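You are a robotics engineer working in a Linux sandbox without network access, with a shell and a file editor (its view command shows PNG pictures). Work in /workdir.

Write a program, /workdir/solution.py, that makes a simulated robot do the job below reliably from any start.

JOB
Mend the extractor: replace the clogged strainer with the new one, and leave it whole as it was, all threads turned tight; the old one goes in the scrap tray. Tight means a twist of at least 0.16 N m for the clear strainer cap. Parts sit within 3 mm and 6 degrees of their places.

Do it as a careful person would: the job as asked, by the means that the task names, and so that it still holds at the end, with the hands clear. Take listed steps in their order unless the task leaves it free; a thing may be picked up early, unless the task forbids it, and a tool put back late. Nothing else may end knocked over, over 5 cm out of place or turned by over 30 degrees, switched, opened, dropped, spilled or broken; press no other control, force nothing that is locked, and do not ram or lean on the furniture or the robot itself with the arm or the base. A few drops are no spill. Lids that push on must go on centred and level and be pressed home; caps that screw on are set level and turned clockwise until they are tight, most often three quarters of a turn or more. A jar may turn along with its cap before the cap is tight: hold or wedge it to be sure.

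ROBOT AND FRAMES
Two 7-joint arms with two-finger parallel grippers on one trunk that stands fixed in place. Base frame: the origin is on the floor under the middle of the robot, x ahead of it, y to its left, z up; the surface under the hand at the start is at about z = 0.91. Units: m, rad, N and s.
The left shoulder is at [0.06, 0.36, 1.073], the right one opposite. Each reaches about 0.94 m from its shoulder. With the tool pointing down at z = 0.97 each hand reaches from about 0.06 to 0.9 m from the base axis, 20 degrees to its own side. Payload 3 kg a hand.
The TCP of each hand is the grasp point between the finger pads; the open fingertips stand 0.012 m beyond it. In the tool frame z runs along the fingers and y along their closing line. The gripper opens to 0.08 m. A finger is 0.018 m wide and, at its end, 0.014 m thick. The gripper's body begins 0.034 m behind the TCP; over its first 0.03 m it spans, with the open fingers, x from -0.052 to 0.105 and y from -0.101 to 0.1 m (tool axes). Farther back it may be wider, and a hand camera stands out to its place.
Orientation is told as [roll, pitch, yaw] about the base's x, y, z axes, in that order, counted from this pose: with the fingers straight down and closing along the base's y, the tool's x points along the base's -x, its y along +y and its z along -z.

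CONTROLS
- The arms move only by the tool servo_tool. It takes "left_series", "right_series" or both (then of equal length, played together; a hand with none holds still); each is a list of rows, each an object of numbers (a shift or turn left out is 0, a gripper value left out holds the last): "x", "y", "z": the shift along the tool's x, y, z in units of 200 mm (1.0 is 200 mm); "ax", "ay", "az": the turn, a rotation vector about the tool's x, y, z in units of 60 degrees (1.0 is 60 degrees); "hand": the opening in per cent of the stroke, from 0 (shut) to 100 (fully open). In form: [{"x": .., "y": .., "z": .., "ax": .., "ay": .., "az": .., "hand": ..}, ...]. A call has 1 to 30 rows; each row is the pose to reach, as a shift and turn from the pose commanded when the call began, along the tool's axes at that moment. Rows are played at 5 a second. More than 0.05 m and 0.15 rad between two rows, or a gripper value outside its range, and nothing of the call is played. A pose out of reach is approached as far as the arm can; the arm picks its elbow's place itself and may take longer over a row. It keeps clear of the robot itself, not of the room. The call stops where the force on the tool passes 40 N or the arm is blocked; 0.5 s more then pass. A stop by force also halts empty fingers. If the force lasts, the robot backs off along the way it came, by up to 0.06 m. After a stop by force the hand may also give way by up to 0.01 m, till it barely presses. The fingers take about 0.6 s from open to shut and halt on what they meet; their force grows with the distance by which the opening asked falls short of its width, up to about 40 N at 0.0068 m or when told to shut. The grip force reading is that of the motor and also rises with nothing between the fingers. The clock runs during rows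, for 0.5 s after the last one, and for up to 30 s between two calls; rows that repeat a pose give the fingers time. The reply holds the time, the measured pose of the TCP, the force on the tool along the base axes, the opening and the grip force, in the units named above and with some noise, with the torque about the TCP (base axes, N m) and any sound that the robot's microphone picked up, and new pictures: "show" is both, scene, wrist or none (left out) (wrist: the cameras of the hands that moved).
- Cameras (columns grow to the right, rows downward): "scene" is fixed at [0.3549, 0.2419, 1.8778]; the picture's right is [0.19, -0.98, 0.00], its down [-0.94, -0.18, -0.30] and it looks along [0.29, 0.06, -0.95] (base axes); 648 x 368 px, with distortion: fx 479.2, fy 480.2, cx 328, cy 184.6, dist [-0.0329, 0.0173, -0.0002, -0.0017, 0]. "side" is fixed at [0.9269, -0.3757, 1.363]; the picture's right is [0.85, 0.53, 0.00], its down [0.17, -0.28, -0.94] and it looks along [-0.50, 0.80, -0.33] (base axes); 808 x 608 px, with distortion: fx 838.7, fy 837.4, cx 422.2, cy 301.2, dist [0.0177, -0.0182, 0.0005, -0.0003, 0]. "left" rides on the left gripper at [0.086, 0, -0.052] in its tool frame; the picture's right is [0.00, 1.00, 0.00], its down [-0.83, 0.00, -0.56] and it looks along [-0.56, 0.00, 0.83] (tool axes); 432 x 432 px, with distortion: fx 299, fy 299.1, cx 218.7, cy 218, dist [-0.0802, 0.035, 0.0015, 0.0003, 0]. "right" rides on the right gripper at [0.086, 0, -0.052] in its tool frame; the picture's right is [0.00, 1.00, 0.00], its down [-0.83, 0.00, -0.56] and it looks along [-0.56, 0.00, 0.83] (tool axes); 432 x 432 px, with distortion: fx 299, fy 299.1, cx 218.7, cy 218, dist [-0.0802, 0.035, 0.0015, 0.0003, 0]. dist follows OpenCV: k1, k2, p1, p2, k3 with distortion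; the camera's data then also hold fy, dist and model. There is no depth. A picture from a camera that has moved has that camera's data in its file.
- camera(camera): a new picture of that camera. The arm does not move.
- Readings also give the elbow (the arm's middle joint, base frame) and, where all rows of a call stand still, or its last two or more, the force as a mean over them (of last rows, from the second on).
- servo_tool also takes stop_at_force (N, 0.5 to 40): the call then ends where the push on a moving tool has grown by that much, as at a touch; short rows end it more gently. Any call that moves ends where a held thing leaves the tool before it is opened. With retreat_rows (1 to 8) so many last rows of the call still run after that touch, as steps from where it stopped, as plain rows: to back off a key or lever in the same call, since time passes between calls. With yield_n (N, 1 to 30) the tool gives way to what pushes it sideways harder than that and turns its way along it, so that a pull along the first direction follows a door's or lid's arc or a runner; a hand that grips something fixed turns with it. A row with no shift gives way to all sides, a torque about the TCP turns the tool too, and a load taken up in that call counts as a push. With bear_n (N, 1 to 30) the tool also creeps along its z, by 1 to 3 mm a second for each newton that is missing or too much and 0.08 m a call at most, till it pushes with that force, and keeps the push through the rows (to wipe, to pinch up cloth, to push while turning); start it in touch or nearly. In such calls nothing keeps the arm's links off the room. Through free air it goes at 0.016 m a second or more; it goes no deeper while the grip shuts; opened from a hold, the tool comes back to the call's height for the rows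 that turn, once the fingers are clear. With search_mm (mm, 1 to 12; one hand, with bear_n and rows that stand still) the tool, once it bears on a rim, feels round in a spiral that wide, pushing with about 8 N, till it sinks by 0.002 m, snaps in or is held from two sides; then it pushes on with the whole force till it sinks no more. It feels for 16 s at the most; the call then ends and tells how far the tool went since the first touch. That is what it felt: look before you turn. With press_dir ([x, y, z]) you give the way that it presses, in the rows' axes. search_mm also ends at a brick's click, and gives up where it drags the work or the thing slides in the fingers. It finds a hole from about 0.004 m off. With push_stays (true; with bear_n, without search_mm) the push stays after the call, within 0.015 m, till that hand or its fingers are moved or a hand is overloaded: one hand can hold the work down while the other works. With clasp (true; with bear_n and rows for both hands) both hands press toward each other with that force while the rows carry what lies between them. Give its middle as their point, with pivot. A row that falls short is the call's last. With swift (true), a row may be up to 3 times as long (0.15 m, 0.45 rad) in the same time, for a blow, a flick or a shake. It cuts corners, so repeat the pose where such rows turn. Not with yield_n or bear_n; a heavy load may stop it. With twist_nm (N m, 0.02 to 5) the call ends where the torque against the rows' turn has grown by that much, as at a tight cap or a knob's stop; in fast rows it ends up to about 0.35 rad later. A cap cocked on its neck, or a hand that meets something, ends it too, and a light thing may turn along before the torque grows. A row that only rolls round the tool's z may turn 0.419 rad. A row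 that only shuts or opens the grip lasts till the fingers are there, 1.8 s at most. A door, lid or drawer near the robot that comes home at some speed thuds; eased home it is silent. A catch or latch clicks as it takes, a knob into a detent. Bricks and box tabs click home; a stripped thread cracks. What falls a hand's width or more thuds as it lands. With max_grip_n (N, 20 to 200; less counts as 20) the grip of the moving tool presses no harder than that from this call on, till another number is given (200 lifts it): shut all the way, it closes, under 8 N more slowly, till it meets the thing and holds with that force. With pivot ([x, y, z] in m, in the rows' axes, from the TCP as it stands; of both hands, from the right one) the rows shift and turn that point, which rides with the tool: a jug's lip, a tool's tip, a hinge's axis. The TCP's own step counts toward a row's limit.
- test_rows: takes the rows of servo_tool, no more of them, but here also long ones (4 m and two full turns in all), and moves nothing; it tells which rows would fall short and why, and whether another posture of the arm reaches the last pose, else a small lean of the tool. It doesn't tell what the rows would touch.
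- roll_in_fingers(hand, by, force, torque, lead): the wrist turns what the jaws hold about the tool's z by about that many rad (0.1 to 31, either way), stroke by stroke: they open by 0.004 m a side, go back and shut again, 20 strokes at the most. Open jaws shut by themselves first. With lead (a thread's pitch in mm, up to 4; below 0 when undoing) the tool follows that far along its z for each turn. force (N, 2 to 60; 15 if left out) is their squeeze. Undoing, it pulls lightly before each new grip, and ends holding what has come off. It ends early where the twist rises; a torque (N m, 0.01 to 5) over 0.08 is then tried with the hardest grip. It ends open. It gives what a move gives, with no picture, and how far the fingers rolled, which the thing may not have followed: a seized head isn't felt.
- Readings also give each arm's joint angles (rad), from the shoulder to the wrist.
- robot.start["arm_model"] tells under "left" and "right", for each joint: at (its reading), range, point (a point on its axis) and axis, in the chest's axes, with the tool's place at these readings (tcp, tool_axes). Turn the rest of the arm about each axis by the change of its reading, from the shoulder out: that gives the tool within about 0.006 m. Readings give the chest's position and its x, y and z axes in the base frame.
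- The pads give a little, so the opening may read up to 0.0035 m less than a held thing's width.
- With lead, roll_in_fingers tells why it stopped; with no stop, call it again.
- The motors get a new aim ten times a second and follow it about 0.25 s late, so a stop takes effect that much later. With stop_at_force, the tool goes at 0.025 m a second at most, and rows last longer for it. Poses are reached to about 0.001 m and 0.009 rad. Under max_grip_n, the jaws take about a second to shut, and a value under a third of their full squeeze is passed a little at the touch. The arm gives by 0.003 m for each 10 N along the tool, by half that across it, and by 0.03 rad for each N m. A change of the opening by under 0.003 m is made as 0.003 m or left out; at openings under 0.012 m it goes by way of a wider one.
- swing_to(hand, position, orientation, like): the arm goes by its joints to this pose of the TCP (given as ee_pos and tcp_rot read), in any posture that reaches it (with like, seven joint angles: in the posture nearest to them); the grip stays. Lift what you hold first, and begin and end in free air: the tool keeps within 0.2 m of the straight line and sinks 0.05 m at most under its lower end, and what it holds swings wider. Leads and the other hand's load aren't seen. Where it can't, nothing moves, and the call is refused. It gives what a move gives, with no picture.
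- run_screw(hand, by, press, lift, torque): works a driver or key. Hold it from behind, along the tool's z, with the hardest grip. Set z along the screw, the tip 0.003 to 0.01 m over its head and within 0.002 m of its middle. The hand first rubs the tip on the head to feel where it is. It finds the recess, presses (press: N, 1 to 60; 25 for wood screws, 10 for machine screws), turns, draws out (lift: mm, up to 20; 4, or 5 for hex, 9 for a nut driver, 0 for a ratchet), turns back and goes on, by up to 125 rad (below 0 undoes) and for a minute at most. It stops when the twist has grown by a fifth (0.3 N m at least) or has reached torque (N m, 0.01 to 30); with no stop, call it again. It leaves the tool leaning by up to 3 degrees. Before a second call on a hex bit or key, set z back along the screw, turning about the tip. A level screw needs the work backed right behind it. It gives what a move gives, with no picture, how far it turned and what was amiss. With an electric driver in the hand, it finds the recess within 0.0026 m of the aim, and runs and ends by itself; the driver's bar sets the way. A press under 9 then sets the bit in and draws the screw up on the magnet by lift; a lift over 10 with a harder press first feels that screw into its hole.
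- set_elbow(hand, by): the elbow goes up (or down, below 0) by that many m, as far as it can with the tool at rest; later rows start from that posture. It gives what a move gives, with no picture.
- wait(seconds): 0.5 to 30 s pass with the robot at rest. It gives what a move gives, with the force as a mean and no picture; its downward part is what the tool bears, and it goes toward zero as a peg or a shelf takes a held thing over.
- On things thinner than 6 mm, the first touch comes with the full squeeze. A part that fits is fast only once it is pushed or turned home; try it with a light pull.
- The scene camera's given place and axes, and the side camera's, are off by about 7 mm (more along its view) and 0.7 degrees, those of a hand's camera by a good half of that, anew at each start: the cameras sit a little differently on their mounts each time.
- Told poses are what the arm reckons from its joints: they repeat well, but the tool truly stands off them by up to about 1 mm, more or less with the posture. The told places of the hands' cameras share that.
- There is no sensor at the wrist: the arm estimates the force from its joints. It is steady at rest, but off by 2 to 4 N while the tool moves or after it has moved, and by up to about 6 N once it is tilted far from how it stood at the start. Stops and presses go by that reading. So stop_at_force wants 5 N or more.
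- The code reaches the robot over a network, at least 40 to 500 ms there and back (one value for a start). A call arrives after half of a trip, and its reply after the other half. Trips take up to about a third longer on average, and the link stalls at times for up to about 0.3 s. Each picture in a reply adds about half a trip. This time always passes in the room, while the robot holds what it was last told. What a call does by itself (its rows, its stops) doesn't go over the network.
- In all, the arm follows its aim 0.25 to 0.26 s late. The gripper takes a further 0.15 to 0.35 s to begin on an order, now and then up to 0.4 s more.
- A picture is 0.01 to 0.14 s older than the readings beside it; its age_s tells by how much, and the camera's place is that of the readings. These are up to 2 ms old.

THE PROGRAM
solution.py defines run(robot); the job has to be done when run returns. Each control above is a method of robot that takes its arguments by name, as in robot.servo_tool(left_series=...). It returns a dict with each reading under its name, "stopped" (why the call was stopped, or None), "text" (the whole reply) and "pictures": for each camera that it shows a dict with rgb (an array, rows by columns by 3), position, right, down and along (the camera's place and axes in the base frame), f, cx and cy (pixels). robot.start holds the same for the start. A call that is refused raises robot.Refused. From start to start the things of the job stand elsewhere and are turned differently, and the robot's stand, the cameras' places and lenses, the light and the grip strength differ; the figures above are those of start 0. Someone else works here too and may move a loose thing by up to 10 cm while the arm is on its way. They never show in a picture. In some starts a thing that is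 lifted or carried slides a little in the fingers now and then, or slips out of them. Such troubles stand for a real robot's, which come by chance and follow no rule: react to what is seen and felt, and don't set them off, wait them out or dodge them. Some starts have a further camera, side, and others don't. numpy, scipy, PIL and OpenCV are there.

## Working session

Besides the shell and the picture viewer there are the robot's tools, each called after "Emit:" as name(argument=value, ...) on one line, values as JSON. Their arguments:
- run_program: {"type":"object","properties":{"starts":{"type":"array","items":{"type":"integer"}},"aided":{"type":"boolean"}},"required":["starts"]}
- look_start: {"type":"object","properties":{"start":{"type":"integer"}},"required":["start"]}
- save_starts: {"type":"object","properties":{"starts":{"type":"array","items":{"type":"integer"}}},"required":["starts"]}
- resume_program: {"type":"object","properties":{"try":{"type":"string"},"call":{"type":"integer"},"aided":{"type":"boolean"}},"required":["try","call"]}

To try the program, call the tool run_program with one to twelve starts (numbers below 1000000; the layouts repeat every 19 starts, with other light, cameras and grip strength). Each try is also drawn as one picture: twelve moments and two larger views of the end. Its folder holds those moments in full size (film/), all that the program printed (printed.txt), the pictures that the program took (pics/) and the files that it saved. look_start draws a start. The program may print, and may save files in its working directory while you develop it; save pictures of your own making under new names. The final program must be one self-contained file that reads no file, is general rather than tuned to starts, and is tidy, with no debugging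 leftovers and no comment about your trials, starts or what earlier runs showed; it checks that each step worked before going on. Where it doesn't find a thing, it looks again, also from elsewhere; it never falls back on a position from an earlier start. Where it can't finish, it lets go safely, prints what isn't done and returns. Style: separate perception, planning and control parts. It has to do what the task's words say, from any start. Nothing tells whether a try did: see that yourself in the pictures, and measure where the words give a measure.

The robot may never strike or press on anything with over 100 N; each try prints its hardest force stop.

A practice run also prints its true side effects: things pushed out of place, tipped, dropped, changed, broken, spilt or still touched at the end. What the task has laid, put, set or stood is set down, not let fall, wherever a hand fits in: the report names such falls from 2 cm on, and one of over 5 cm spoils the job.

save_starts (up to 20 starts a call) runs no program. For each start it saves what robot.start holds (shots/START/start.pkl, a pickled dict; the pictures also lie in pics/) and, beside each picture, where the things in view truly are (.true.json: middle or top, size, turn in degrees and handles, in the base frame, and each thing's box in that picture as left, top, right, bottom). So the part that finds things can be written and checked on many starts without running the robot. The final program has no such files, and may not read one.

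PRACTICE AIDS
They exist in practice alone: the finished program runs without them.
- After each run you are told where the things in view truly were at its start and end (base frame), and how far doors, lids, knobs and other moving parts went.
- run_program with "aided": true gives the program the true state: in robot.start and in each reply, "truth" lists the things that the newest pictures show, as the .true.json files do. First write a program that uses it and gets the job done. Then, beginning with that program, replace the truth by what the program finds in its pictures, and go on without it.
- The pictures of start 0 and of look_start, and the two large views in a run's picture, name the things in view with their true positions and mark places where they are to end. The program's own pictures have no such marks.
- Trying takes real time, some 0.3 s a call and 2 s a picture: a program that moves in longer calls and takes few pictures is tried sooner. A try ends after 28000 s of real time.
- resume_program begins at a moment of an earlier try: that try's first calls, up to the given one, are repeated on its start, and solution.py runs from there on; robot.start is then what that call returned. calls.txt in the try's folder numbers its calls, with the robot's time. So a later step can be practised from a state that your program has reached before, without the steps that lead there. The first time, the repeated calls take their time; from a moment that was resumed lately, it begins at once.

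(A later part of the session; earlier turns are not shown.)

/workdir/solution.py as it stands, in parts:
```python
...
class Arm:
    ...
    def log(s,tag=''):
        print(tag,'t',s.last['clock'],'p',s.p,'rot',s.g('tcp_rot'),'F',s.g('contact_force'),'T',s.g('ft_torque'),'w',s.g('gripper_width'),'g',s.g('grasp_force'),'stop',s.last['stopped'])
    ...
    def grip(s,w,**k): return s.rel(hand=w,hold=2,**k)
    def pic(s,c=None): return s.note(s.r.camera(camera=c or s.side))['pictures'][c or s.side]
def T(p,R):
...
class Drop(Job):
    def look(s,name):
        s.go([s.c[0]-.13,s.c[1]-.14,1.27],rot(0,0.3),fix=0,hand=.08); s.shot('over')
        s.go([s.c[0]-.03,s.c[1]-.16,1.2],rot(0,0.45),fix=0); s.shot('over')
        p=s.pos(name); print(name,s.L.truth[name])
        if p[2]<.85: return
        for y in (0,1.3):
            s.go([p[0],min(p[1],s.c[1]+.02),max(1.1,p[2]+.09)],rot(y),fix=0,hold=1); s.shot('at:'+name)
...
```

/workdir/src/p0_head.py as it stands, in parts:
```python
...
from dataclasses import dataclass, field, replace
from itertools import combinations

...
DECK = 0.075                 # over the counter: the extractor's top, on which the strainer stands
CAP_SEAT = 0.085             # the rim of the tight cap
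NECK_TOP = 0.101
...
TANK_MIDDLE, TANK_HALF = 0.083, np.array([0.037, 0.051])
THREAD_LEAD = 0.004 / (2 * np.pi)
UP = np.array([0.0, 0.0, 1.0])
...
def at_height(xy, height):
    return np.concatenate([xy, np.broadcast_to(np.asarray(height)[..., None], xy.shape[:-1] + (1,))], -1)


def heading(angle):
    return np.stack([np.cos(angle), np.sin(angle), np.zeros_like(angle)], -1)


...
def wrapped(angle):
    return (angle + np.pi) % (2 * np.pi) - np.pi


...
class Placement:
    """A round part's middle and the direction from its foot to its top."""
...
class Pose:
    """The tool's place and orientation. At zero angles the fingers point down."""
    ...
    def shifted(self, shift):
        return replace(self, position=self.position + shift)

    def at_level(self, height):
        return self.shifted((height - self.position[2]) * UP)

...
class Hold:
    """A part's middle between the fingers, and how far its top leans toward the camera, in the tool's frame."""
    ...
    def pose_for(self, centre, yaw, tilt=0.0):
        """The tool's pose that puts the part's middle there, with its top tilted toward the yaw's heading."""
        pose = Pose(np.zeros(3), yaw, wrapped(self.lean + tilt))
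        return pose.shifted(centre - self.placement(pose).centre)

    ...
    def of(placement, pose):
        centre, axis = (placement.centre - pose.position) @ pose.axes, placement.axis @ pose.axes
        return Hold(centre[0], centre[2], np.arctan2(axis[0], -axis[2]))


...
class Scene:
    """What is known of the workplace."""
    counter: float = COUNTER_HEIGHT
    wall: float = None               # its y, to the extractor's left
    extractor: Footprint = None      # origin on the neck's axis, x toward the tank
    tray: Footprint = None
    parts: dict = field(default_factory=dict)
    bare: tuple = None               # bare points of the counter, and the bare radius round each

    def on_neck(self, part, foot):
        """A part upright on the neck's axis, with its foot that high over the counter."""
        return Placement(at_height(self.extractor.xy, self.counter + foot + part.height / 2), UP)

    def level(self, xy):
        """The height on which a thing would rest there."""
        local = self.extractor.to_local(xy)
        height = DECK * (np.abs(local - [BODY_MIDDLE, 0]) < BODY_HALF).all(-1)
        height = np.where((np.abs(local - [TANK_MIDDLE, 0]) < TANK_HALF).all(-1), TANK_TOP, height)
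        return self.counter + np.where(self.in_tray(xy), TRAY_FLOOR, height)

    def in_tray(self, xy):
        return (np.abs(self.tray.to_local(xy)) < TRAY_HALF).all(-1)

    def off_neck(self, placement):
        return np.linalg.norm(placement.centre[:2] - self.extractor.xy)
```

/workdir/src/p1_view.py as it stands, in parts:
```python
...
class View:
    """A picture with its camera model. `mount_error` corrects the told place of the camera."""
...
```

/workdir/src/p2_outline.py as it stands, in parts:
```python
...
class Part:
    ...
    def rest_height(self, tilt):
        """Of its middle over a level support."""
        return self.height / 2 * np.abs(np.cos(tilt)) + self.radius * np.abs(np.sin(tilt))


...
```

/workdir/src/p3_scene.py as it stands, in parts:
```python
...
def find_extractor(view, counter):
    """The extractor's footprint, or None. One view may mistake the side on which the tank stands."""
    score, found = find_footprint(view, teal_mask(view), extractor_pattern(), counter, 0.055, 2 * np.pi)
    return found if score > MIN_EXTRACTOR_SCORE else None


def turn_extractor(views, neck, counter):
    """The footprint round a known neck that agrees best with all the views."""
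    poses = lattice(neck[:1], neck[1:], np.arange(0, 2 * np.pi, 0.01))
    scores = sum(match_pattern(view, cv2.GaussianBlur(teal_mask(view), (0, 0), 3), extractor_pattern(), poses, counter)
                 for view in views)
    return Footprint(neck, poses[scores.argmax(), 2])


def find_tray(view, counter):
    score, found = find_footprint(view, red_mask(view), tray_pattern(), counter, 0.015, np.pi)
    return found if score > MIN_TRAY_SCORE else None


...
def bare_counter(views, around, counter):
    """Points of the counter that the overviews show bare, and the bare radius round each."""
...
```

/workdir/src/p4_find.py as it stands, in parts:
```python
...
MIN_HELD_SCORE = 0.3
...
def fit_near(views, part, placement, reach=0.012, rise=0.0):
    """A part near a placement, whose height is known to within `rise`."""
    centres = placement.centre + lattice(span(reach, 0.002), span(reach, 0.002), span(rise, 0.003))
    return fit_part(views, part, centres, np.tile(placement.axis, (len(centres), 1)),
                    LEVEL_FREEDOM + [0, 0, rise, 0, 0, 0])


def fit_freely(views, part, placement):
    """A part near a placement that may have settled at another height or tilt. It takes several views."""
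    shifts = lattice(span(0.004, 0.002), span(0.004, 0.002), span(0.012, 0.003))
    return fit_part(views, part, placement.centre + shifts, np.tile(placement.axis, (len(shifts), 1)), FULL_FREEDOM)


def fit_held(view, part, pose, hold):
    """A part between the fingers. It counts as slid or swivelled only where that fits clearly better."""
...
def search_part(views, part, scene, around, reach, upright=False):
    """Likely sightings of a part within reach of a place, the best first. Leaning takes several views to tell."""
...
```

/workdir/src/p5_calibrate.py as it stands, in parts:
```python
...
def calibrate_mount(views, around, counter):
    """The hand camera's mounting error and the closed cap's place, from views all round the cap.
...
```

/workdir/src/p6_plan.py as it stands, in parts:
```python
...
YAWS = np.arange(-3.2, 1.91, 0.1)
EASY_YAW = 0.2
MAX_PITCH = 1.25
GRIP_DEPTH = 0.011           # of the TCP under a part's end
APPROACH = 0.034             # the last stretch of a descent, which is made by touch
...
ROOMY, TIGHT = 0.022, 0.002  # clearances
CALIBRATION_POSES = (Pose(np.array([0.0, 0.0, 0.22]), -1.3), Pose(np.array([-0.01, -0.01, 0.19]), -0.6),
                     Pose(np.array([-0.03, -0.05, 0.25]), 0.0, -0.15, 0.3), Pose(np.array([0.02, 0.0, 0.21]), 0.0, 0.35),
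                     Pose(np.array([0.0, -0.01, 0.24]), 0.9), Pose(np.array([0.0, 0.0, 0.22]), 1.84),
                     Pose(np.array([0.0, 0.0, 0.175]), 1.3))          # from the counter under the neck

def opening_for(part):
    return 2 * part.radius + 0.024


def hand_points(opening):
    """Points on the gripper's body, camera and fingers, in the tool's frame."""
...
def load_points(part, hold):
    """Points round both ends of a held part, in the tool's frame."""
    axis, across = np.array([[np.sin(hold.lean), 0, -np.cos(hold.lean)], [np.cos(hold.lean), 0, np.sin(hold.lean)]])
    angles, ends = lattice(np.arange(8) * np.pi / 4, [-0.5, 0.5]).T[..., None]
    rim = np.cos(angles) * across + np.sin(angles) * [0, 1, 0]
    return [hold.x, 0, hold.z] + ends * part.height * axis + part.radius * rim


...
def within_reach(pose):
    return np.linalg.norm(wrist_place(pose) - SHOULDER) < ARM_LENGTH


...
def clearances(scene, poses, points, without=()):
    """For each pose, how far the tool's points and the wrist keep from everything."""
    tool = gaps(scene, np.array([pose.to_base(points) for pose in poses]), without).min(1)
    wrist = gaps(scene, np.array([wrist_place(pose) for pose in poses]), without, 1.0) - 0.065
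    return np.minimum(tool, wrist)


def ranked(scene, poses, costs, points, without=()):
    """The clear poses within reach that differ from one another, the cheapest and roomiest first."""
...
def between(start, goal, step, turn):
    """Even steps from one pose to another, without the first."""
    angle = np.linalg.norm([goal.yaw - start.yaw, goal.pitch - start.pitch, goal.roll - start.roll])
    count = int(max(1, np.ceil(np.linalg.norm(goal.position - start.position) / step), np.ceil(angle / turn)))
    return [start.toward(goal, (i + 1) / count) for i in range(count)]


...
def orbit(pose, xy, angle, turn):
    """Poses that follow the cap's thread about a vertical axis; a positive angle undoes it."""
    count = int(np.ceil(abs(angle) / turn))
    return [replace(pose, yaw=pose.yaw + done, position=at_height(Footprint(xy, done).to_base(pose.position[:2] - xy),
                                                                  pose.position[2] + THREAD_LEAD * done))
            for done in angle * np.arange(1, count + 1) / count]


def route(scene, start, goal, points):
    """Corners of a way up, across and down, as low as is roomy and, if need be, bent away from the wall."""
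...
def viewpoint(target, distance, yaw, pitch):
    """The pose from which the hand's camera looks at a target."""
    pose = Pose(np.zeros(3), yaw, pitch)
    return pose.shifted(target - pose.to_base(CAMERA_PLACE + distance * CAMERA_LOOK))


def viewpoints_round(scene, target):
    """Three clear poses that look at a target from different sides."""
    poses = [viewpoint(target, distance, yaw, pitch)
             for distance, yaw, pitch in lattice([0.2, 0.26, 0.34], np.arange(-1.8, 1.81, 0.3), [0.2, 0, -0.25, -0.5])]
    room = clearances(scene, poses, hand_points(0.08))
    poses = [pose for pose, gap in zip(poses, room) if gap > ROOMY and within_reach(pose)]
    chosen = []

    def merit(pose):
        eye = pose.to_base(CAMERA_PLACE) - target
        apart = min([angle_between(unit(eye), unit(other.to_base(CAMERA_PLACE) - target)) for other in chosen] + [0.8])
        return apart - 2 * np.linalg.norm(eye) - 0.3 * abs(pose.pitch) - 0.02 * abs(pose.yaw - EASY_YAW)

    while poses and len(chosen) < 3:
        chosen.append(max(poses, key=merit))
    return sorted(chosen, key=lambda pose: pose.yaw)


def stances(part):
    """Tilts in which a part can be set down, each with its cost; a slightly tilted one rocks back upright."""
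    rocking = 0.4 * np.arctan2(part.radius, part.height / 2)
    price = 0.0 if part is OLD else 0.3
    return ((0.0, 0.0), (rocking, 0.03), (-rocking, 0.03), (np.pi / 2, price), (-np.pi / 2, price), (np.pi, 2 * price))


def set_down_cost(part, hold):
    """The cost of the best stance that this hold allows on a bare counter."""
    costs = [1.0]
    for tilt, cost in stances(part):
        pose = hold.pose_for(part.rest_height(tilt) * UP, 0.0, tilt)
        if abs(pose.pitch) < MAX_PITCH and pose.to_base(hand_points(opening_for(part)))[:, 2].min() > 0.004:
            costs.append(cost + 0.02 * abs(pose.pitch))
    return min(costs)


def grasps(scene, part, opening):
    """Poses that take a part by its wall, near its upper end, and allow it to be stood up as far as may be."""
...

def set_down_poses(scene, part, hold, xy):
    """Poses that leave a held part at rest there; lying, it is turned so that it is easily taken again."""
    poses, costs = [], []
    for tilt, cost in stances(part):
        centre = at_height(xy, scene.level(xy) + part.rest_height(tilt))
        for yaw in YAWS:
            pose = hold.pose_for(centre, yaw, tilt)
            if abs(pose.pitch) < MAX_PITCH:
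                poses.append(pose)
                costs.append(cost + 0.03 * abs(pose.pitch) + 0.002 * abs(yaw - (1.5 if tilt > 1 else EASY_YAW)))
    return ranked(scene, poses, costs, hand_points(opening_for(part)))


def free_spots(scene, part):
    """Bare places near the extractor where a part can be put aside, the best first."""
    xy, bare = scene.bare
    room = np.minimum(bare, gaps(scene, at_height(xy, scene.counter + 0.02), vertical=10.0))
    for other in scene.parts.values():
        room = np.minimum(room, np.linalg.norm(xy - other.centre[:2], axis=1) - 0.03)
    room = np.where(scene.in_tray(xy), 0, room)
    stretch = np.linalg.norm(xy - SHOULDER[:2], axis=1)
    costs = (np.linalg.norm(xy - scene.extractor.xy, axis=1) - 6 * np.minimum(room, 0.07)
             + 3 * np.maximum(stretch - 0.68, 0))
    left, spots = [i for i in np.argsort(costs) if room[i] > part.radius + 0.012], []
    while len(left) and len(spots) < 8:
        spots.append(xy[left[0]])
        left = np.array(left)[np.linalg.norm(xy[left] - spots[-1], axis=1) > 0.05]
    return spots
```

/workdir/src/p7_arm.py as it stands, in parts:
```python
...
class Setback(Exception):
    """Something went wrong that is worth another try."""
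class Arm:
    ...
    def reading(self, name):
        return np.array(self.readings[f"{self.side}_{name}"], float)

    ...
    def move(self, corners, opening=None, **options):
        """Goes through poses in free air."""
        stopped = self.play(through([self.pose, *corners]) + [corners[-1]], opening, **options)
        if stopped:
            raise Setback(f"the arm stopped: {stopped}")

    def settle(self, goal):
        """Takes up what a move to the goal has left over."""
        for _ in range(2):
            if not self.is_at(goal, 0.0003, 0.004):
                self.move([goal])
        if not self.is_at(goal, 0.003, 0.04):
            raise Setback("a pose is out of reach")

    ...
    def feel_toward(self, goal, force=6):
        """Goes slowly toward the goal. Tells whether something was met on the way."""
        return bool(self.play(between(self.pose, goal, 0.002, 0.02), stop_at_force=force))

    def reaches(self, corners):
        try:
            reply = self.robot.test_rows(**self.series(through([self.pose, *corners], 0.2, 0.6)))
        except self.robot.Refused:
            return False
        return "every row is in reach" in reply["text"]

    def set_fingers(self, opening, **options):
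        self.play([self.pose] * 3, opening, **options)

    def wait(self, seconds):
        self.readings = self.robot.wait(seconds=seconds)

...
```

```bash
cd /workdir && python3 - <<'E'
s=open('src/p0_head.py').read()
s=s.replace("    wall: float = None               # its y, to the extractor's left\n","    wall: float = np.inf             # the y that nothing may pass, left of the extractor\n")
s=s.replace("    parts: dict = field(default_factory=dict)\n","    parts: dict = field(default_factory=dict)           # placements of the parts whose place is known\n    last_seen: dict = field(default_factory=dict)       # points near which the other parts are looked for\n")
s+='''
    def lose_track(self, part):
        self.last_seen[part] = self.parts.pop(part).centre

    def move_extractor(self, footprint):
        """Takes a new place for the extractor, and for the parts in or on its neck."""
        for part, placement in self.parts.items():
            if self.off_neck(placement) < 0.01:
                self.parts[part] = replace(placement, centre=at_height(footprint.xy, placement.centre[2]))
        self.extractor = footprint
'''
open('src/p0_head.py','w').write(s)
s=open('src/p6_plan.py').read()
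a=s.index('def set_down_poses'); b=s.index('def free_spots')
s=s[:a]+'''def set_down_poses(scene, part, hold, spots):
    """Poses that leave a held part at rest on one of the spots; lying, it is turned to be easily taken again."""
    poses, costs = [], []
    for (rank, xy), (tilt, cost) in product(enumerate(spots), stances(part)):
        centre = at_height(xy, scene.level(xy) + part.rest_height(tilt))
        pitch = wrapped(hold.lean + tilt)
        if abs(pitch) < MAX_PITCH:
            poses += [hold.pose_for(centre, yaw, tilt) for yaw in YAWS]
            costs += list(cost + 0.003 * rank + 0.03 * abs(pitch) + 0.002 * abs(YAWS - (1.5 if tilt > 1 else EASY_YAW)))
    return ranked(scene, poses, costs, hand_points(opening_for(part)))


'''+s[b:]
s=s.replace('''def viewpoints_round(''','''def overview_poses(scene):
    """Clear poses within reach that together show the counter round the extractor."""
    poses = []
    for x, y, yaw, pitch in OVERVIEWS:
        target = at_height(scene.extractor.xy + [x, y], scene.counter)
        options = [viewpoint(target, distance, yaw, pitch) for distance in (0.42, 0.37, 0.32)]
        poses += [pose for pose, room in zip(options, clearances(scene, options, hand_points(0.08)))
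                  if room > ROOMY and within_reach(pose)][:1]
    return poses


def viewpoints_round(''')
s=s.replace('''

def opening_for''','''OVERVIEWS = ((-0.06, -0.13, 0.0, 0.2), (0.02, -0.22, 0.0, 0.1), (-0.09, 0.03, 1.2, 0.2), (0.17, 0.0, 0.8, -0.1),
             (-0.03, -0.42, -0.6, 0.1), (0.2, -0.25, 0.0, -0.1))          # aim from the neck, yaw, pitch
SCOUTING_POSES = (Pose(np.array([0.40, 0.33, 1.25]), 0.2, 0.1), Pose(np.array([0.28, 0.33, 1.27]), 0.3, 0.35),
                  Pose(np.array([0.50, 0.25, 1.22]), 0.6), Pose(np.array([0.40, 0.10, 1.25])))
RIGHT_HAND_ASIDE = Pose(np.array([0.38, -0.25, 1.25]))


def opening_for''')
open('src/p6_plan.py','w').write(s)
s=open('src/p0_head.py').read()
s=s.replace("import combinations","import combinations, product")
open('src/p0_head.py','w').write(s)
E
cat > src/p8_hand.py <<'E'
STROKE = (-1.2, 1.5)         # the yaws between which the cap is turned
THREAD_START = 0.008         # of the cap over its seat, where the thread begins
TIGHT_TWIST = 0.55           # as read; the reading is off by up to 0.15 N m


class Hand:
    """Moves the gripper through the scene, takes hold of parts, sets them down and turns the cap."""

    def __init__(self, arm, scene):
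        self.arm, self.scene = arm, scene
        self.part = self.hold = None

    @property
    def load(self):
        return self.hold.placement(self.arm.pose)

    @property
    def holds_straight(self):
        return abs(self.hold.lean) < 0.15 and abs(self.hold.x) < 0.008

    @property
    def on_thread(self):
        return (self.part is CAP and self.scene.off_neck(self.load) < 0.005 and self.load.tilt < 0.12
                and self.foot_height < NECK_TOP + 0.002)

    @property
    def foot_height(self):
        return self.load.centre[2] - self.part.height / 2 - self.scene.counter

    def route_to(self, goal, opening=None):
        points = hand_points(opening or self.arm.opening)
        if self.part:
            points = np.vstack([points, load_points(self.part, self.hold)])
        return route(self.scene, self.arm.pose, goal, points)

    def travel(self, goal, opening=None):
        self.arm.move(self.route_to(goal, opening), opening)

    def first_reached(self, poses):
        return next((pose for pose in poses[:14]
                     if self.arm.reaches(self.route_to(pose.shifted(APPROACH * UP)) + [pose])), None)

    def close_on(self, part):
        self.arm.set_fingers(0.0, max_grip_n=part.grip_force)
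        self.arm.set_fingers(0.0)
        if abs(self.arm.opening - 2 * part.radius) > 0.005:
            self.arm.set_fingers(opening_for(part))
            raise Setback(f"the fingers did not close on the {part.name}")

    def grip(self, part):
        self.close_on(part)
        self.part, self.hold = part, Hold.of(self.scene.parts.pop(part), self.arm.pose)

    def release(self):
        """Lets go of a part that rests on something, and rises clear of it."""
        part, placement = self.part, self.load
        self.arm.set_fingers(opening_for(part))
        self.scene.parts[part] = placement
        self.part = self.hold = None
        self.arm.move([self.arm.pose.shifted(0.055 * UP)])

    def check_grip(self):
        if self.part and self.arm.opening < self.part.radius:
            part = self.part
            self.scene.last_seen[part] = self.load.centre
            self.part = self.hold = None
            self.arm.set_fingers(opening_for(part))
            raise Setback(f"the {part.name} has slipped out of the fingers")

    def check_hold(self):
        """Looks whether the part is still in the fingers, and whether it has slid. Gives the view."""
        view, pose = self.arm.look(), self.arm.pose
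        sighting = fit_held(view, self.part, pose, self.hold)
        if sighting.score < MIN_HELD_SCORE:
            self.arm.wait(1.0)
        elif hold_differs(self.part, self.hold, Hold.of(sighting.placement, pose)):
            self.hold = Hold.of(sighting.placement, pose)
        self.check_grip()
        return view

    def lift(self):
        start = self.arm.pose
        if self.arm.feel_toward(start.shifted(0.012 * UP), force=14):
            self.arm.play([self.arm.pose.at_level(start.position[2])])
            raise Setback(f"the {self.part.name} did not come free")
        self.arm.move(between(self.arm.pose, start.shifted(APPROACH * UP), 0.012, 0.1))
        self.check_grip()

    def lower(self, goal):
        """Brings the load down to where the goal puts it. Gives how far over that place it came to rest."""
        centre, tilt = self.hold.placement(goal).centre, goal.pitch - self.hold.lean
        self.travel(goal.shifted(APPROACH * UP))
        self.check_hold()
        goal = self.hold.pose_for(centre, goal.yaw, tilt)
        self.arm.settle(goal.shifted(APPROACH * UP))
        for _ in range(2):
            self.arm.feel_toward(goal.shifted(-0.012 * UP))
            self.check_grip()
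            if self.load.centre[2] - centre[2] < 0.004:
                break
        return self.load.centre[2] - centre[2]

    def feel_for_opening(self):
        self.arm.play([self.arm.pose] * 5, bear_n=4, search_mm=4)
        self.check_grip()

    def turn_cap(self, angle, turn, **options):
        return self.arm.play(orbit(self.arm.pose, self.load.centre[:2], angle, turn), **options)

    def regrip_cap(self, xy, yaw):
        """Opens a little, turns back round the cap and takes it anew, straight and centred."""
        centre = at_height(xy, self.load.centre[2])
        self.arm.set_fingers(2 * CAP.radius + 0.016)
        self.hold = Hold(0.0, CAP.height / 2 - GRIP_DEPTH, 0.0)
        goal = self.hold.pose_for(centre, yaw)
        self.arm.move([goal])
        self.arm.settle(goal)
        self.close_on(CAP)

    def cap_is_free(self):
        """Pulls lightly: the hand follows a free cap, and is held back by one that is on its thread."""
        start = self.arm.pose
        self.arm.play([start.shifted(0.003 * UP)] * 2)
        if self.arm.pose.position[2] - start.position[2] > 0.0022:
            return True
        self.arm.play([self.arm.pose.shifted(-0.003 * UP)])
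        return False

    def unscrew(self):
        xy = self.load.centre[:2]
        for _ in range(10):
            if self.cap_is_free():
                return
            self.regrip_cap(xy, STROKE[0])
            if self.turn_cap(STROKE[1] - STROKE[0], 0.11):
                raise Setback("the cap does not turn")
        raise Setback("the cap does not come off")

    def start_thread(self):
        self.turn_cap(STROKE[0] - self.arm.pose.yaw, 0.11, bear_n=5)
        if self.foot_height > CAP_SEAT + THREAD_START + 0.003:
            raise Setback("the cap has not found its thread")

    def tighten(self):
        self.regrip_cap(self.scene.extractor.xy, STROKE[1])
        for _ in range(14):
            if self.arm.pose.yaw < STROKE[0] + 0.3:
                self.regrip_cap(self.scene.extractor.xy, STROKE[1])
            if self.turn_cap(STROKE[0] - self.arm.pose.yaw, 0.04, twist_nm=0.35) and self.nip_up():
                return
        raise Setback("the cap does not get tight")

    def nip_up(self):
        """Turns on in tiny steps. The cap is tight if the twist rises high, or stays well up."""
        twists = []
        for _ in range(22):
            self.turn_cap(-0.015, 0.015)
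            twists.append(self.arm.reading("ft_torque")[2])
            if twists[-1] > TIGHT_TWIST:
                return True
        return min(twists[-15:]) > 0.35

    def recover(self):
        """After a setback: notes a loss, and lets go of a cap that may be on its thread."""
        self.arm.wait(1.5)
        self.check_grip()
        if self.on_thread:
            self.release()
E
cat >> src/p4_find.py <<'E'


def hold_differs(part, hold, other):
    """Whether two holds differ by more than one picture can be wrong."""
    foot_shift = other.x - hold.x - (other.lean - hold.lean) * part.height / 2
    return abs(foot_shift) > 0.0013 or abs(other.z - hold.z) > 0.0025 or abs(other.lean - hold.lean) > 0.05
E
cat > src/p9_job.py <<'E'
# ---------------------------------------------------------------------------------------------------------
# The job
# ---------------------------------------------------------------------------------------------------------

class Scout:
    """Takes pictures and keeps the scene up to date."""

    def __init__(self, robot, hand):
        self.robot, self.hand, self.arm, self.scene = robot, hand, hand.arm, hand.scene

    def look_from(self, pose):
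        self.hand.travel(pose, None if self.hand.part else 0.08)
        return self.arm.look()

    def look_round(self, target):
        return [self.look_from(pose) for pose in viewpoints_round(self.scene, target)]

    def overviews(self):
        return (self.look_from(pose) for pose in overview_poses(self.scene))

    def scene_view(self):
        return View(self.robot.camera(camera="scene")["pictures"]["scene"])

    def spot_extractor(self):
        """Finds the extractor roughly, first from afar and then from nearer."""
        views = chain([self.scene_view()], (self.look_from(pose) for pose in SCOUTING_POSES))
        found = next(filter(None, (find_extractor(view, self.scene.counter) for view in views)), None)
        if found:
            self.scene.wall = found.xy[1] + WALL_DISTANCE
            view = self.look_from(viewpoint(at_height(found.xy, self.scene.counter + DECK), 0.27, 0.0, 0.15))
            found = find_extractor(view, self.scene.counter)
        if not found:
            raise Setback("the extractor was not found")
        return found.xy

    def survey(self):
        """Calibrates the hand's camera on the closed extractor, and finds the things of the job."""
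        scene = self.scene
        neck = self.spot_extractor()
        views = [self.look_from(pose.shifted(at_height(neck, scene.counter))) for pose in CALIBRATION_POSES]
        mount_error, closed = calibrate_mount(views, neck, scene.counter)
        if closed.score < 0.65:
            raise Setback("the cap was not seen well enough")
        self.arm.mount_error = mount_error
        neck, scene.counter = closed.placement.centre[:2], closed.placement.centre[2] - CLOSED.height / 2 - DECK
        scene.extractor, scene.wall = turn_extractor(views, neck, scene.counter), neck[1] + WALL_DISTANCE
        scene.parts = {CAP: scene.on_neck(CAP, CAP_SEAT), OLD: scene.on_neck(OLD, DECK)}
        views = list(islice(self.overviews(), 2))
        scene.bare = bare_counter(views, neck, scene.counter)
        self.locate_tray(views[0])
        for view in views:
            sightings = search_part([view], NEW, scene, neck, 0.42, upright=True)
            if sightings and sightings[0].score > 0.65:
                scene.parts[NEW] = sightings[0].placement
                return
        self.find(NEW)

    def locate_tray(self, first_view):
        """Finds the tray, in this view if it shows it. Gives how far it is from where it was thought to be."""
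        views = chain([first_view], self.overviews())
        found = next(filter(None, (find_tray(view, self.scene.counter) for view in views)), None)
        if not found:
            raise Setback("the scrap tray was not found")
        before, self.scene.tray = self.scene.tray or found, found
        return np.linalg.norm(found.xy - before.xy)

    def locate_extractor(self):
        for view in self.overviews():
            found = find_extractor(view, self.scene.counter)
            if found:
                self.scene.move_extractor(found)
                flange = self.scene.on_neck(FLANGE, DECK)
                views = self.look_round(flange.centre)
                sighting = fit_near(views, FLANGE, flange, reach=0.024) if views else None
                if sighting and sighting.likely:
                    self.scene.move_extractor(turn_extractor(views, sighting.placement.centre[:2], self.scene.counter))
                    return
        raise Setback("the extractor was not found")

    def check_neck(self, view):
        """Measures the neck's place anew. A held cap hides much of it, so then small changes don't count."""
        sighting = fit_near([view], FLANGE, self.scene.on_neck(FLANGE, DECK))
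        if not sighting.likely:
            self.locate_extractor()
            raise Setback("the extractor was not where it had been")
        if self.hand.part is not CAP or self.scene.off_neck(sighting.placement) > 0.0035:
            self.scene.move_extractor(replace(self.scene.extractor, xy=sighting.placement.centre[:2]))

    def confirm(self, part, view):
        """Checks that a part is where it is thought to be. Gives the small shift that was found."""
        expected = self.scene.parts[part]
        sighting = fit_near([view], part, expected)
        if not sighting.likely:
            self.scene.lose_track(part)
            raise Setback(f"the {part.name} is not where it was")
        self.scene.parts[part] = sighting.placement
        return sighting.placement.centre - expected.centre

    def inspect(self, part, around):
        """Looks for a part near a place from three sides. Tells whether it is there."""
        for _ in range(2):
            views = self.look_round(at_height(around[:2], self.scene.level(around[:2]) + part.radius))
            sightings = search_part(views, part, self.scene, around, 0.11)
            if not sightings:
                return False
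            placement = sightings[0].placement
            if np.linalg.norm(placement.centre[:2] - around[:2]) < 0.05:
                self.scene.parts[part] = placement
                return True
            around = placement.centre
        return False

    def find(self, part):
        """Looks for a part where it was last seen, then wherever an overview suggests it."""
        scene, tried = self.scene, []
        for view in self.overviews():
            extractor = find_extractor(view, scene.counter) if not tried else None
            if extractor and np.linalg.norm(extractor.xy - scene.extractor.xy) > 0.015:
                self.locate_extractor()
            scene.tray = find_tray(view, scene.counter) or scene.tray
            for lead in self.leads(part, view):
                if all(np.linalg.norm(lead[:2] - other[:2]) > 0.04 for other in tried):
                    tried.append(lead)
                    if self.inspect(part, lead):
                        return
        raise Setback(f"the {part.name} was not found")

    def leads(self, part, view):
        if part in self.scene.last_seen:
            yield self.scene.last_seen.pop(part)
        for sighting in search_part([view], part, self.scene, self.scene.extractor.xy - [0, 0.15], 0.42)[:3]:
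            yield sighting.placement.centre


class Job:
    """The steps of the repair. Each can be begun again after a setback."""

    def __init__(self, robot):
        self.scene, self.arm, self.other_arm = Scene(), Arm(robot, "left"), Arm(robot, "right")
        self.hand = Hand(self.arm, self.scene)
        self.scout = Scout(robot, self.hand)

    def reach_round(self, part):
        """Brings the open fingers round a part, looking on the way whether it is still there."""
        for opening in (opening_for(part), 2 * part.radius + 0.01):
            goal = self.hand.first_reached(grasps(self.scene, part, opening))
            if goal:
                break
        else:
            self.scene.lose_track(part)
            raise Setback(f"the fingers can't get round the {part.name}")
        for height in (0.075, APPROACH):
            self.hand.travel(goal.shifted(height * UP), opening)
            goal = goal.shifted(self.scout.confirm(part, self.arm.look()))
        self.arm.settle(goal.shifted(APPROACH * UP))
        if self.arm.feel_toward(goal, force=8):
            self.scene.lose_track(part)
            raise Setback(f"something is in the way at the {part.name}")
        self.arm.settle(goal)
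        expected = self.scene.parts[part]
        if np.linalg.norm(self.scout.confirm(part, self.arm.look())) > 0.006:
            raise Setback(f"the {part.name} has moved")
        self.scene.parts[part] = expected

    def take(self, part):
        if self.hand.part is part:
            return
        if part not in self.scene.parts:
            self.scout.find(part)
        self.reach_round(part)
        self.hand.grip(part)
        if self.hand.on_thread:
            self.hand.unscrew()
        self.hand.lift()

    def set_down(self, spots):
        """Sets the held part down on one of the spots. Gives a view of it."""
        part = self.hand.part
        goal = self.hand.first_reached(set_down_poses(self.scene, part, self.hand.hold, spots))
        if not goal:
            raise Setback(f"there is no room to set the {part.name} down")
        if self.hand.lower(goal) > 0.007:
            xy, room = self.scene.bare
            self.scene.bare = xy, np.minimum(room, np.linalg.norm(xy - self.hand.load.centre[:2], axis=1) - 0.03)
            raise Setback(f"something is under the {part.name}")
        self.hand.release()
        self.scene.parts[part] = settled(self.scene, part, self.scene.parts[part])
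        view = self.arm.look()
        self.scout.confirm(part, view)
        return view

    def put_aside(self):
        self.set_down(free_spots(self.scene, self.hand.part))

    def bring_over_neck(self, part, foot, yaw):
        """Takes a part and holds it over the neck. Gives the pose that puts its foot at that height there."""
        self.take(part)
        for _ in range(2):
            if not self.hand.holds_straight:
                self.put_aside()
                self.scene.lose_track(part)
                raise Setback(f"the {part.name} has to be taken anew")
            self.hand.travel(self.hand.hold.pose_for(self.scene.on_neck(part, foot + 0.06).centre, yaw))
            self.scout.check_neck(self.hand.check_hold())
            if self.hand.holds_straight:
                return self.hand.hold.pose_for(self.scene.on_neck(part, foot).centre, yaw)

    def take_cap_off(self):
        self.take(CAP)
        self.put_aside()

    def discard_old_strainer(self):
        self.take(OLD)
        for _ in range(3):
            over_tray = at_height(self.scene.tray.xy, self.scene.counter + 0.13)
            self.hand.travel(replace(self.arm.pose, position=over_tray + 0.04 * UP, pitch=0.0, roll=0.0))
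            if self.scout.locate_tray(self.hand.check_hold()) < 0.02:
                break
        self.scout.locate_tray(self.set_down([self.scene.tray.xy]))
        if not self.scene.in_tray(self.scene.parts[OLD].centre[:2]):
            raise Setback("the clogged strainer is not in the tray")

    def insert_new_strainer(self):
        if self.hand.lower(self.bring_over_neck(NEW, DECK, EASY_YAW)) > 0.004:
            self.hand.feel_for_opening()
            self.arm.feel_toward(self.arm.pose.shifted((DECK - 0.005 - self.hand.foot_height) * UP))
        if self.hand.foot_height > DECK + 0.005:
            raise Setback("the new strainer did not go into the neck")
        self.hand.release()
        view = self.arm.look()
        self.scout.check_neck(view)
        self.scene.parts[NEW] = self.scene.on_neck(NEW, DECK)
        if np.linalg.norm(self.scout.confirm(NEW, view)) > 0.003:
            raise Setback("the new strainer is not seated")

    def screw_cap_on(self):
        if self.hand.lower(self.bring_over_neck(CAP, CAP_SEAT + THREAD_START, STROKE[1])) > 0.004:
            self.hand.feel_for_opening()
        self.hand.start_thread()
        self.hand.tighten()
        self.hand.release()
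        seated = self.scene.on_neck(CAP, CAP_SEAT)
        sighting = fit_freely(self.scout.look_round(seated.centre), CAP, seated)
        if not sighting.likely or sighting.placement.centre[2] - seated.centre[2] > 0.002 or sighting.placement.tilt > 0.1:
            raise Setback("the cap is not down on its seat")

    def prepare(self):
        self.other_arm.move([RIGHT_HAND_ASIDE])
        self.scout.survey()

    def withdraw(self):
        if self.hand.part:
            self.put_aside()
        self.arm.move([self.arm.pose.at_level(max(self.arm.pose.position[2], self.scene.counter + 0.22))])

    def persist(self, step, tries):
        """Tells whether the step could be done."""
        for attempt in range(tries):
            try:
                if attempt:
                    self.hand.recover()
                step()
                return True
            except Setback as setback:
                print(f"Setback: {setback}.")
        return False

    def run(self):
        steps = [("finding the things", self.prepare, 3), ("taking the cap off", self.take_cap_off, 10),
                 ("putting the clogged strainer in the tray", self.discard_old_strainer, 10),
                 ("putting the new strainer in", self.insert_new_strainer, 12),
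                 ("screwing the cap on", self.screw_cap_on, 12)]
        while steps and self.persist(*steps[0][1:]):
            steps.pop(0)
        self.persist(self.withdraw, 4)
        print("Not done: " + "; ".join(step[0] for step in steps) + "." if steps else "The extractor is mended.")


def run(robot):
    Job(robot).run()
E
python3 - <<'E'
s=open('/workdir/src/p0_head.py').read()
s=s.replace("import combinations, product","import chain, combinations, islice, product")
s=s.replace("THREAD_LEAD =","WALL_DISTANCE = 0.168        # from the neck's axis: the extractor's far end and a little more\nTHREAD_LEAD =")
open('/workdir/src/p0_head.py','w').write(s)
s=open('/workdir/src/p6_plan.py').read()
s=s.replace('''def set_down_cost(''','''def settled(scene, part, placement):
    """How a part comes to rest that is let go like this."""
    if abs(placement.axis[2]) > 0.7:
        axis = np.sign(placement.axis[2]) * UP
        xy = (placement.centre - placement.axis * axis[2] * part.height / 2)[:2]
    else:
        axis, xy = heading(placement.azimuth), placement.centre[:2]
    return Placement(at_height(xy, scene.level(xy) + part.rest_height(np.arccos(axis[2]))), axis)


def set_down_cost(''')
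open('/workdir/src/p6_plan.py','w').write(s)
E
cat > build.py <<'E'
import glob,sys
s='\n\n'.join(open(f).read().strip('\n')+'\n' for f in sorted(glob.glob('/workdir/src/p*.py')))
for extra in sys.argv[1:]: s+='\n\n'+open(extra).read()
open('/workdir/solution.py','w').write(s); compile(s,'solution.py','exec'); print(len(s.split('\n')),'lines; longest',max(map(len,s.split('\n'))))
E
cat > dev/trace.py <<'E'
import sys, time, traceback, pickle, functools
np.set_printoptions(precision=4, suppress=True, linewidth=200)
LOG = open('log.txt', 'w', buffering=1)
STATE = {}
def note(*a): print('%6.1f' % STATE['job'].arm.readings.get('clock', 0), *a, file=LOG)
def brief(v):
    if isinstance(v, Sighting): return 'S(%.2f %s tilt %.0f)' % (v.score, v.placement.centre, np.degrees(v.placement.tilt))
    if isinstance(v, Pose): return 'P(%s y%.2f p%.2f)' % (v.position, v.yaw, v.pitch)
    if isinstance(v, Part): return v.name
    if isinstance(v, View): return 'view'
    if isinstance(v, (list, tuple)): return '[%d: %s]' % (len(v), ' '.join(brief(x) for x in v[:2]))
    if isinstance(v, float): return '%.4f' % v
    return str(v)[:90] if isinstance(v, (np.ndarray, str, bool, int, Footprint)) or v is None else ''
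def traced(f, name, extra=None):
    @functools.wraps(f)
    def g(*a, **k):
        t = time.time()
        try: r = f(*a, **k)
        except Setback as e:
            note(name, 'SETBACK', e); raise
        note(name, ' '.join(brief(x) for x in a if isinstance(x, Part)), '->', brief(r), extra(a[0]) if extra else '', '(%.0fs)' % (time.time() - t)); return r
    return g
def hs(h):
    a = h.arm
    return '| %s w %.4f F %s Tz %.2f %s' % (brief(a.pose), a.opening, a.reading('contact_force').round(1), a.reading('ft_torque')[2], 'hold %.4f %.4f %.3f foot %.4f' % (h.hold.x, h.hold.z, h.hold.lean, h.foot_height) if h.part else '')
for n in ('find_extractor', 'find_tray', 'fit_near', 'fit_held', 'fit_freely', 'search_part', 'calibrate_mount', 'turn_extractor', 'free_spots'):
    globals()[n] = traced(globals()[n], n)
for n in ('first_reached', 'grip', 'release', 'check_hold', 'lift', 'lower', 'feel_for_opening', 'cap_is_free', 'start_thread', 'nip_up', 'regrip_cap', 'recover'):
    setattr(Hand, n, traced(getattr(Hand, n), n, hs))
_play = Arm.play
def play(self, poses, opening=None, **k):
    r = _play(self, poses, opening, **k)
    heard = [l for l in self.readings['text'].split('\n') if l.startswith('heard')]
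    if r or heard: note('  stop', r, heard, brief(self.pose), self.reading('contact_force'))
    if len(poses) == 1 and STATE['job'].hand.part is CAP and abs(self.pose.position[2] - 1.035) < .004: print('%.2f' % self.reading('ft_torque')[2], end=' ', file=LOG)
    return r
Arm.play = play
def run(robot):
    job = STATE['job'] = Job(robot)
    if 'prepare_test' in globals(): prepare_test(robot, job)
    t = time.time()
    try: job.run()
    except Exception:
        traceback.print_exc(file=LOG); print(traceback.format_exc()[-600:])
    note('end', '%.0fs real' % (time.time() - t))
E
python3 build.py dev/trace.py
```

```text
1588 lines; longest 235
```

Emit:
run_program(starts=[0])

```text
start 0: the program ran to its end; ended at 474 s after 225 calls; force stops 0; side effects: none; picture: runs/012_start0/film.png
truly, at the start (base frame, m): strainer middle [0.685, 0.184, 0.938], turned 168.0 degrees; clear strainer cap middle [0.68, 0.442, 1.02], turned -90.0 degrees; clogged strainer middle [0.68, 0.442, 1.013], turned -90.0 degrees; scrap top [0.607, 0.327, 0.914], turned 162.0 degrees; extractor middle [0.68, 0.485, 0.964], turned -90.0 degrees; scrap tray middle [0.607, 0.327, 0.922], turned 162.0 degrees
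truly, at the end (base frame, m): strainer middle [0.68, 0.442, 1.013], turned 168.0 degrees; clear strainer cap middle [0.679, 0.441, 1.02], turned -40.0 degrees; clogged strainer middle [0.605, 0.325, 0.942], turned -113.0 degrees; scrap top [0.607, 0.327, 0.914], turned 162.0 degrees; extractor middle [0.68, 0.484, 0.964], turned -91.0 degrees; scrap tray middle [0.607, 0.327, 0.922], turned 162.0 degrees; kitchen scale tare button middle [0.964, 0.415, 0.929], slid to -0.0 (shut 0.0, open 0.002); medium measuring cylinder middle [1.0, 0.23, 1.01], turned -90.0 degrees; top wide drawer middle [0.722, 0.275, 0.752], slid to 0.0 (shut 0.0, open 0.42); kitchen scale middle [1.05, 0.47, 0.919], turned -90.0 degrees
truly, parts that move: kitchen scale tare button slides from 0 (shut) to 2 (open) mm: -0 at the start, -0 to -0 on the way, -0 at the end; top wide drawer slides from 0 (shut) to 420 (open) mm: 0 at the start, 0 to 0 on the way, 0 at the end; middle wide drawer slides from 0 (shut) to 420 (open) mm: 0 at the start, 0 to 0 on the way, 0 at the end
The extractor is mended.
```

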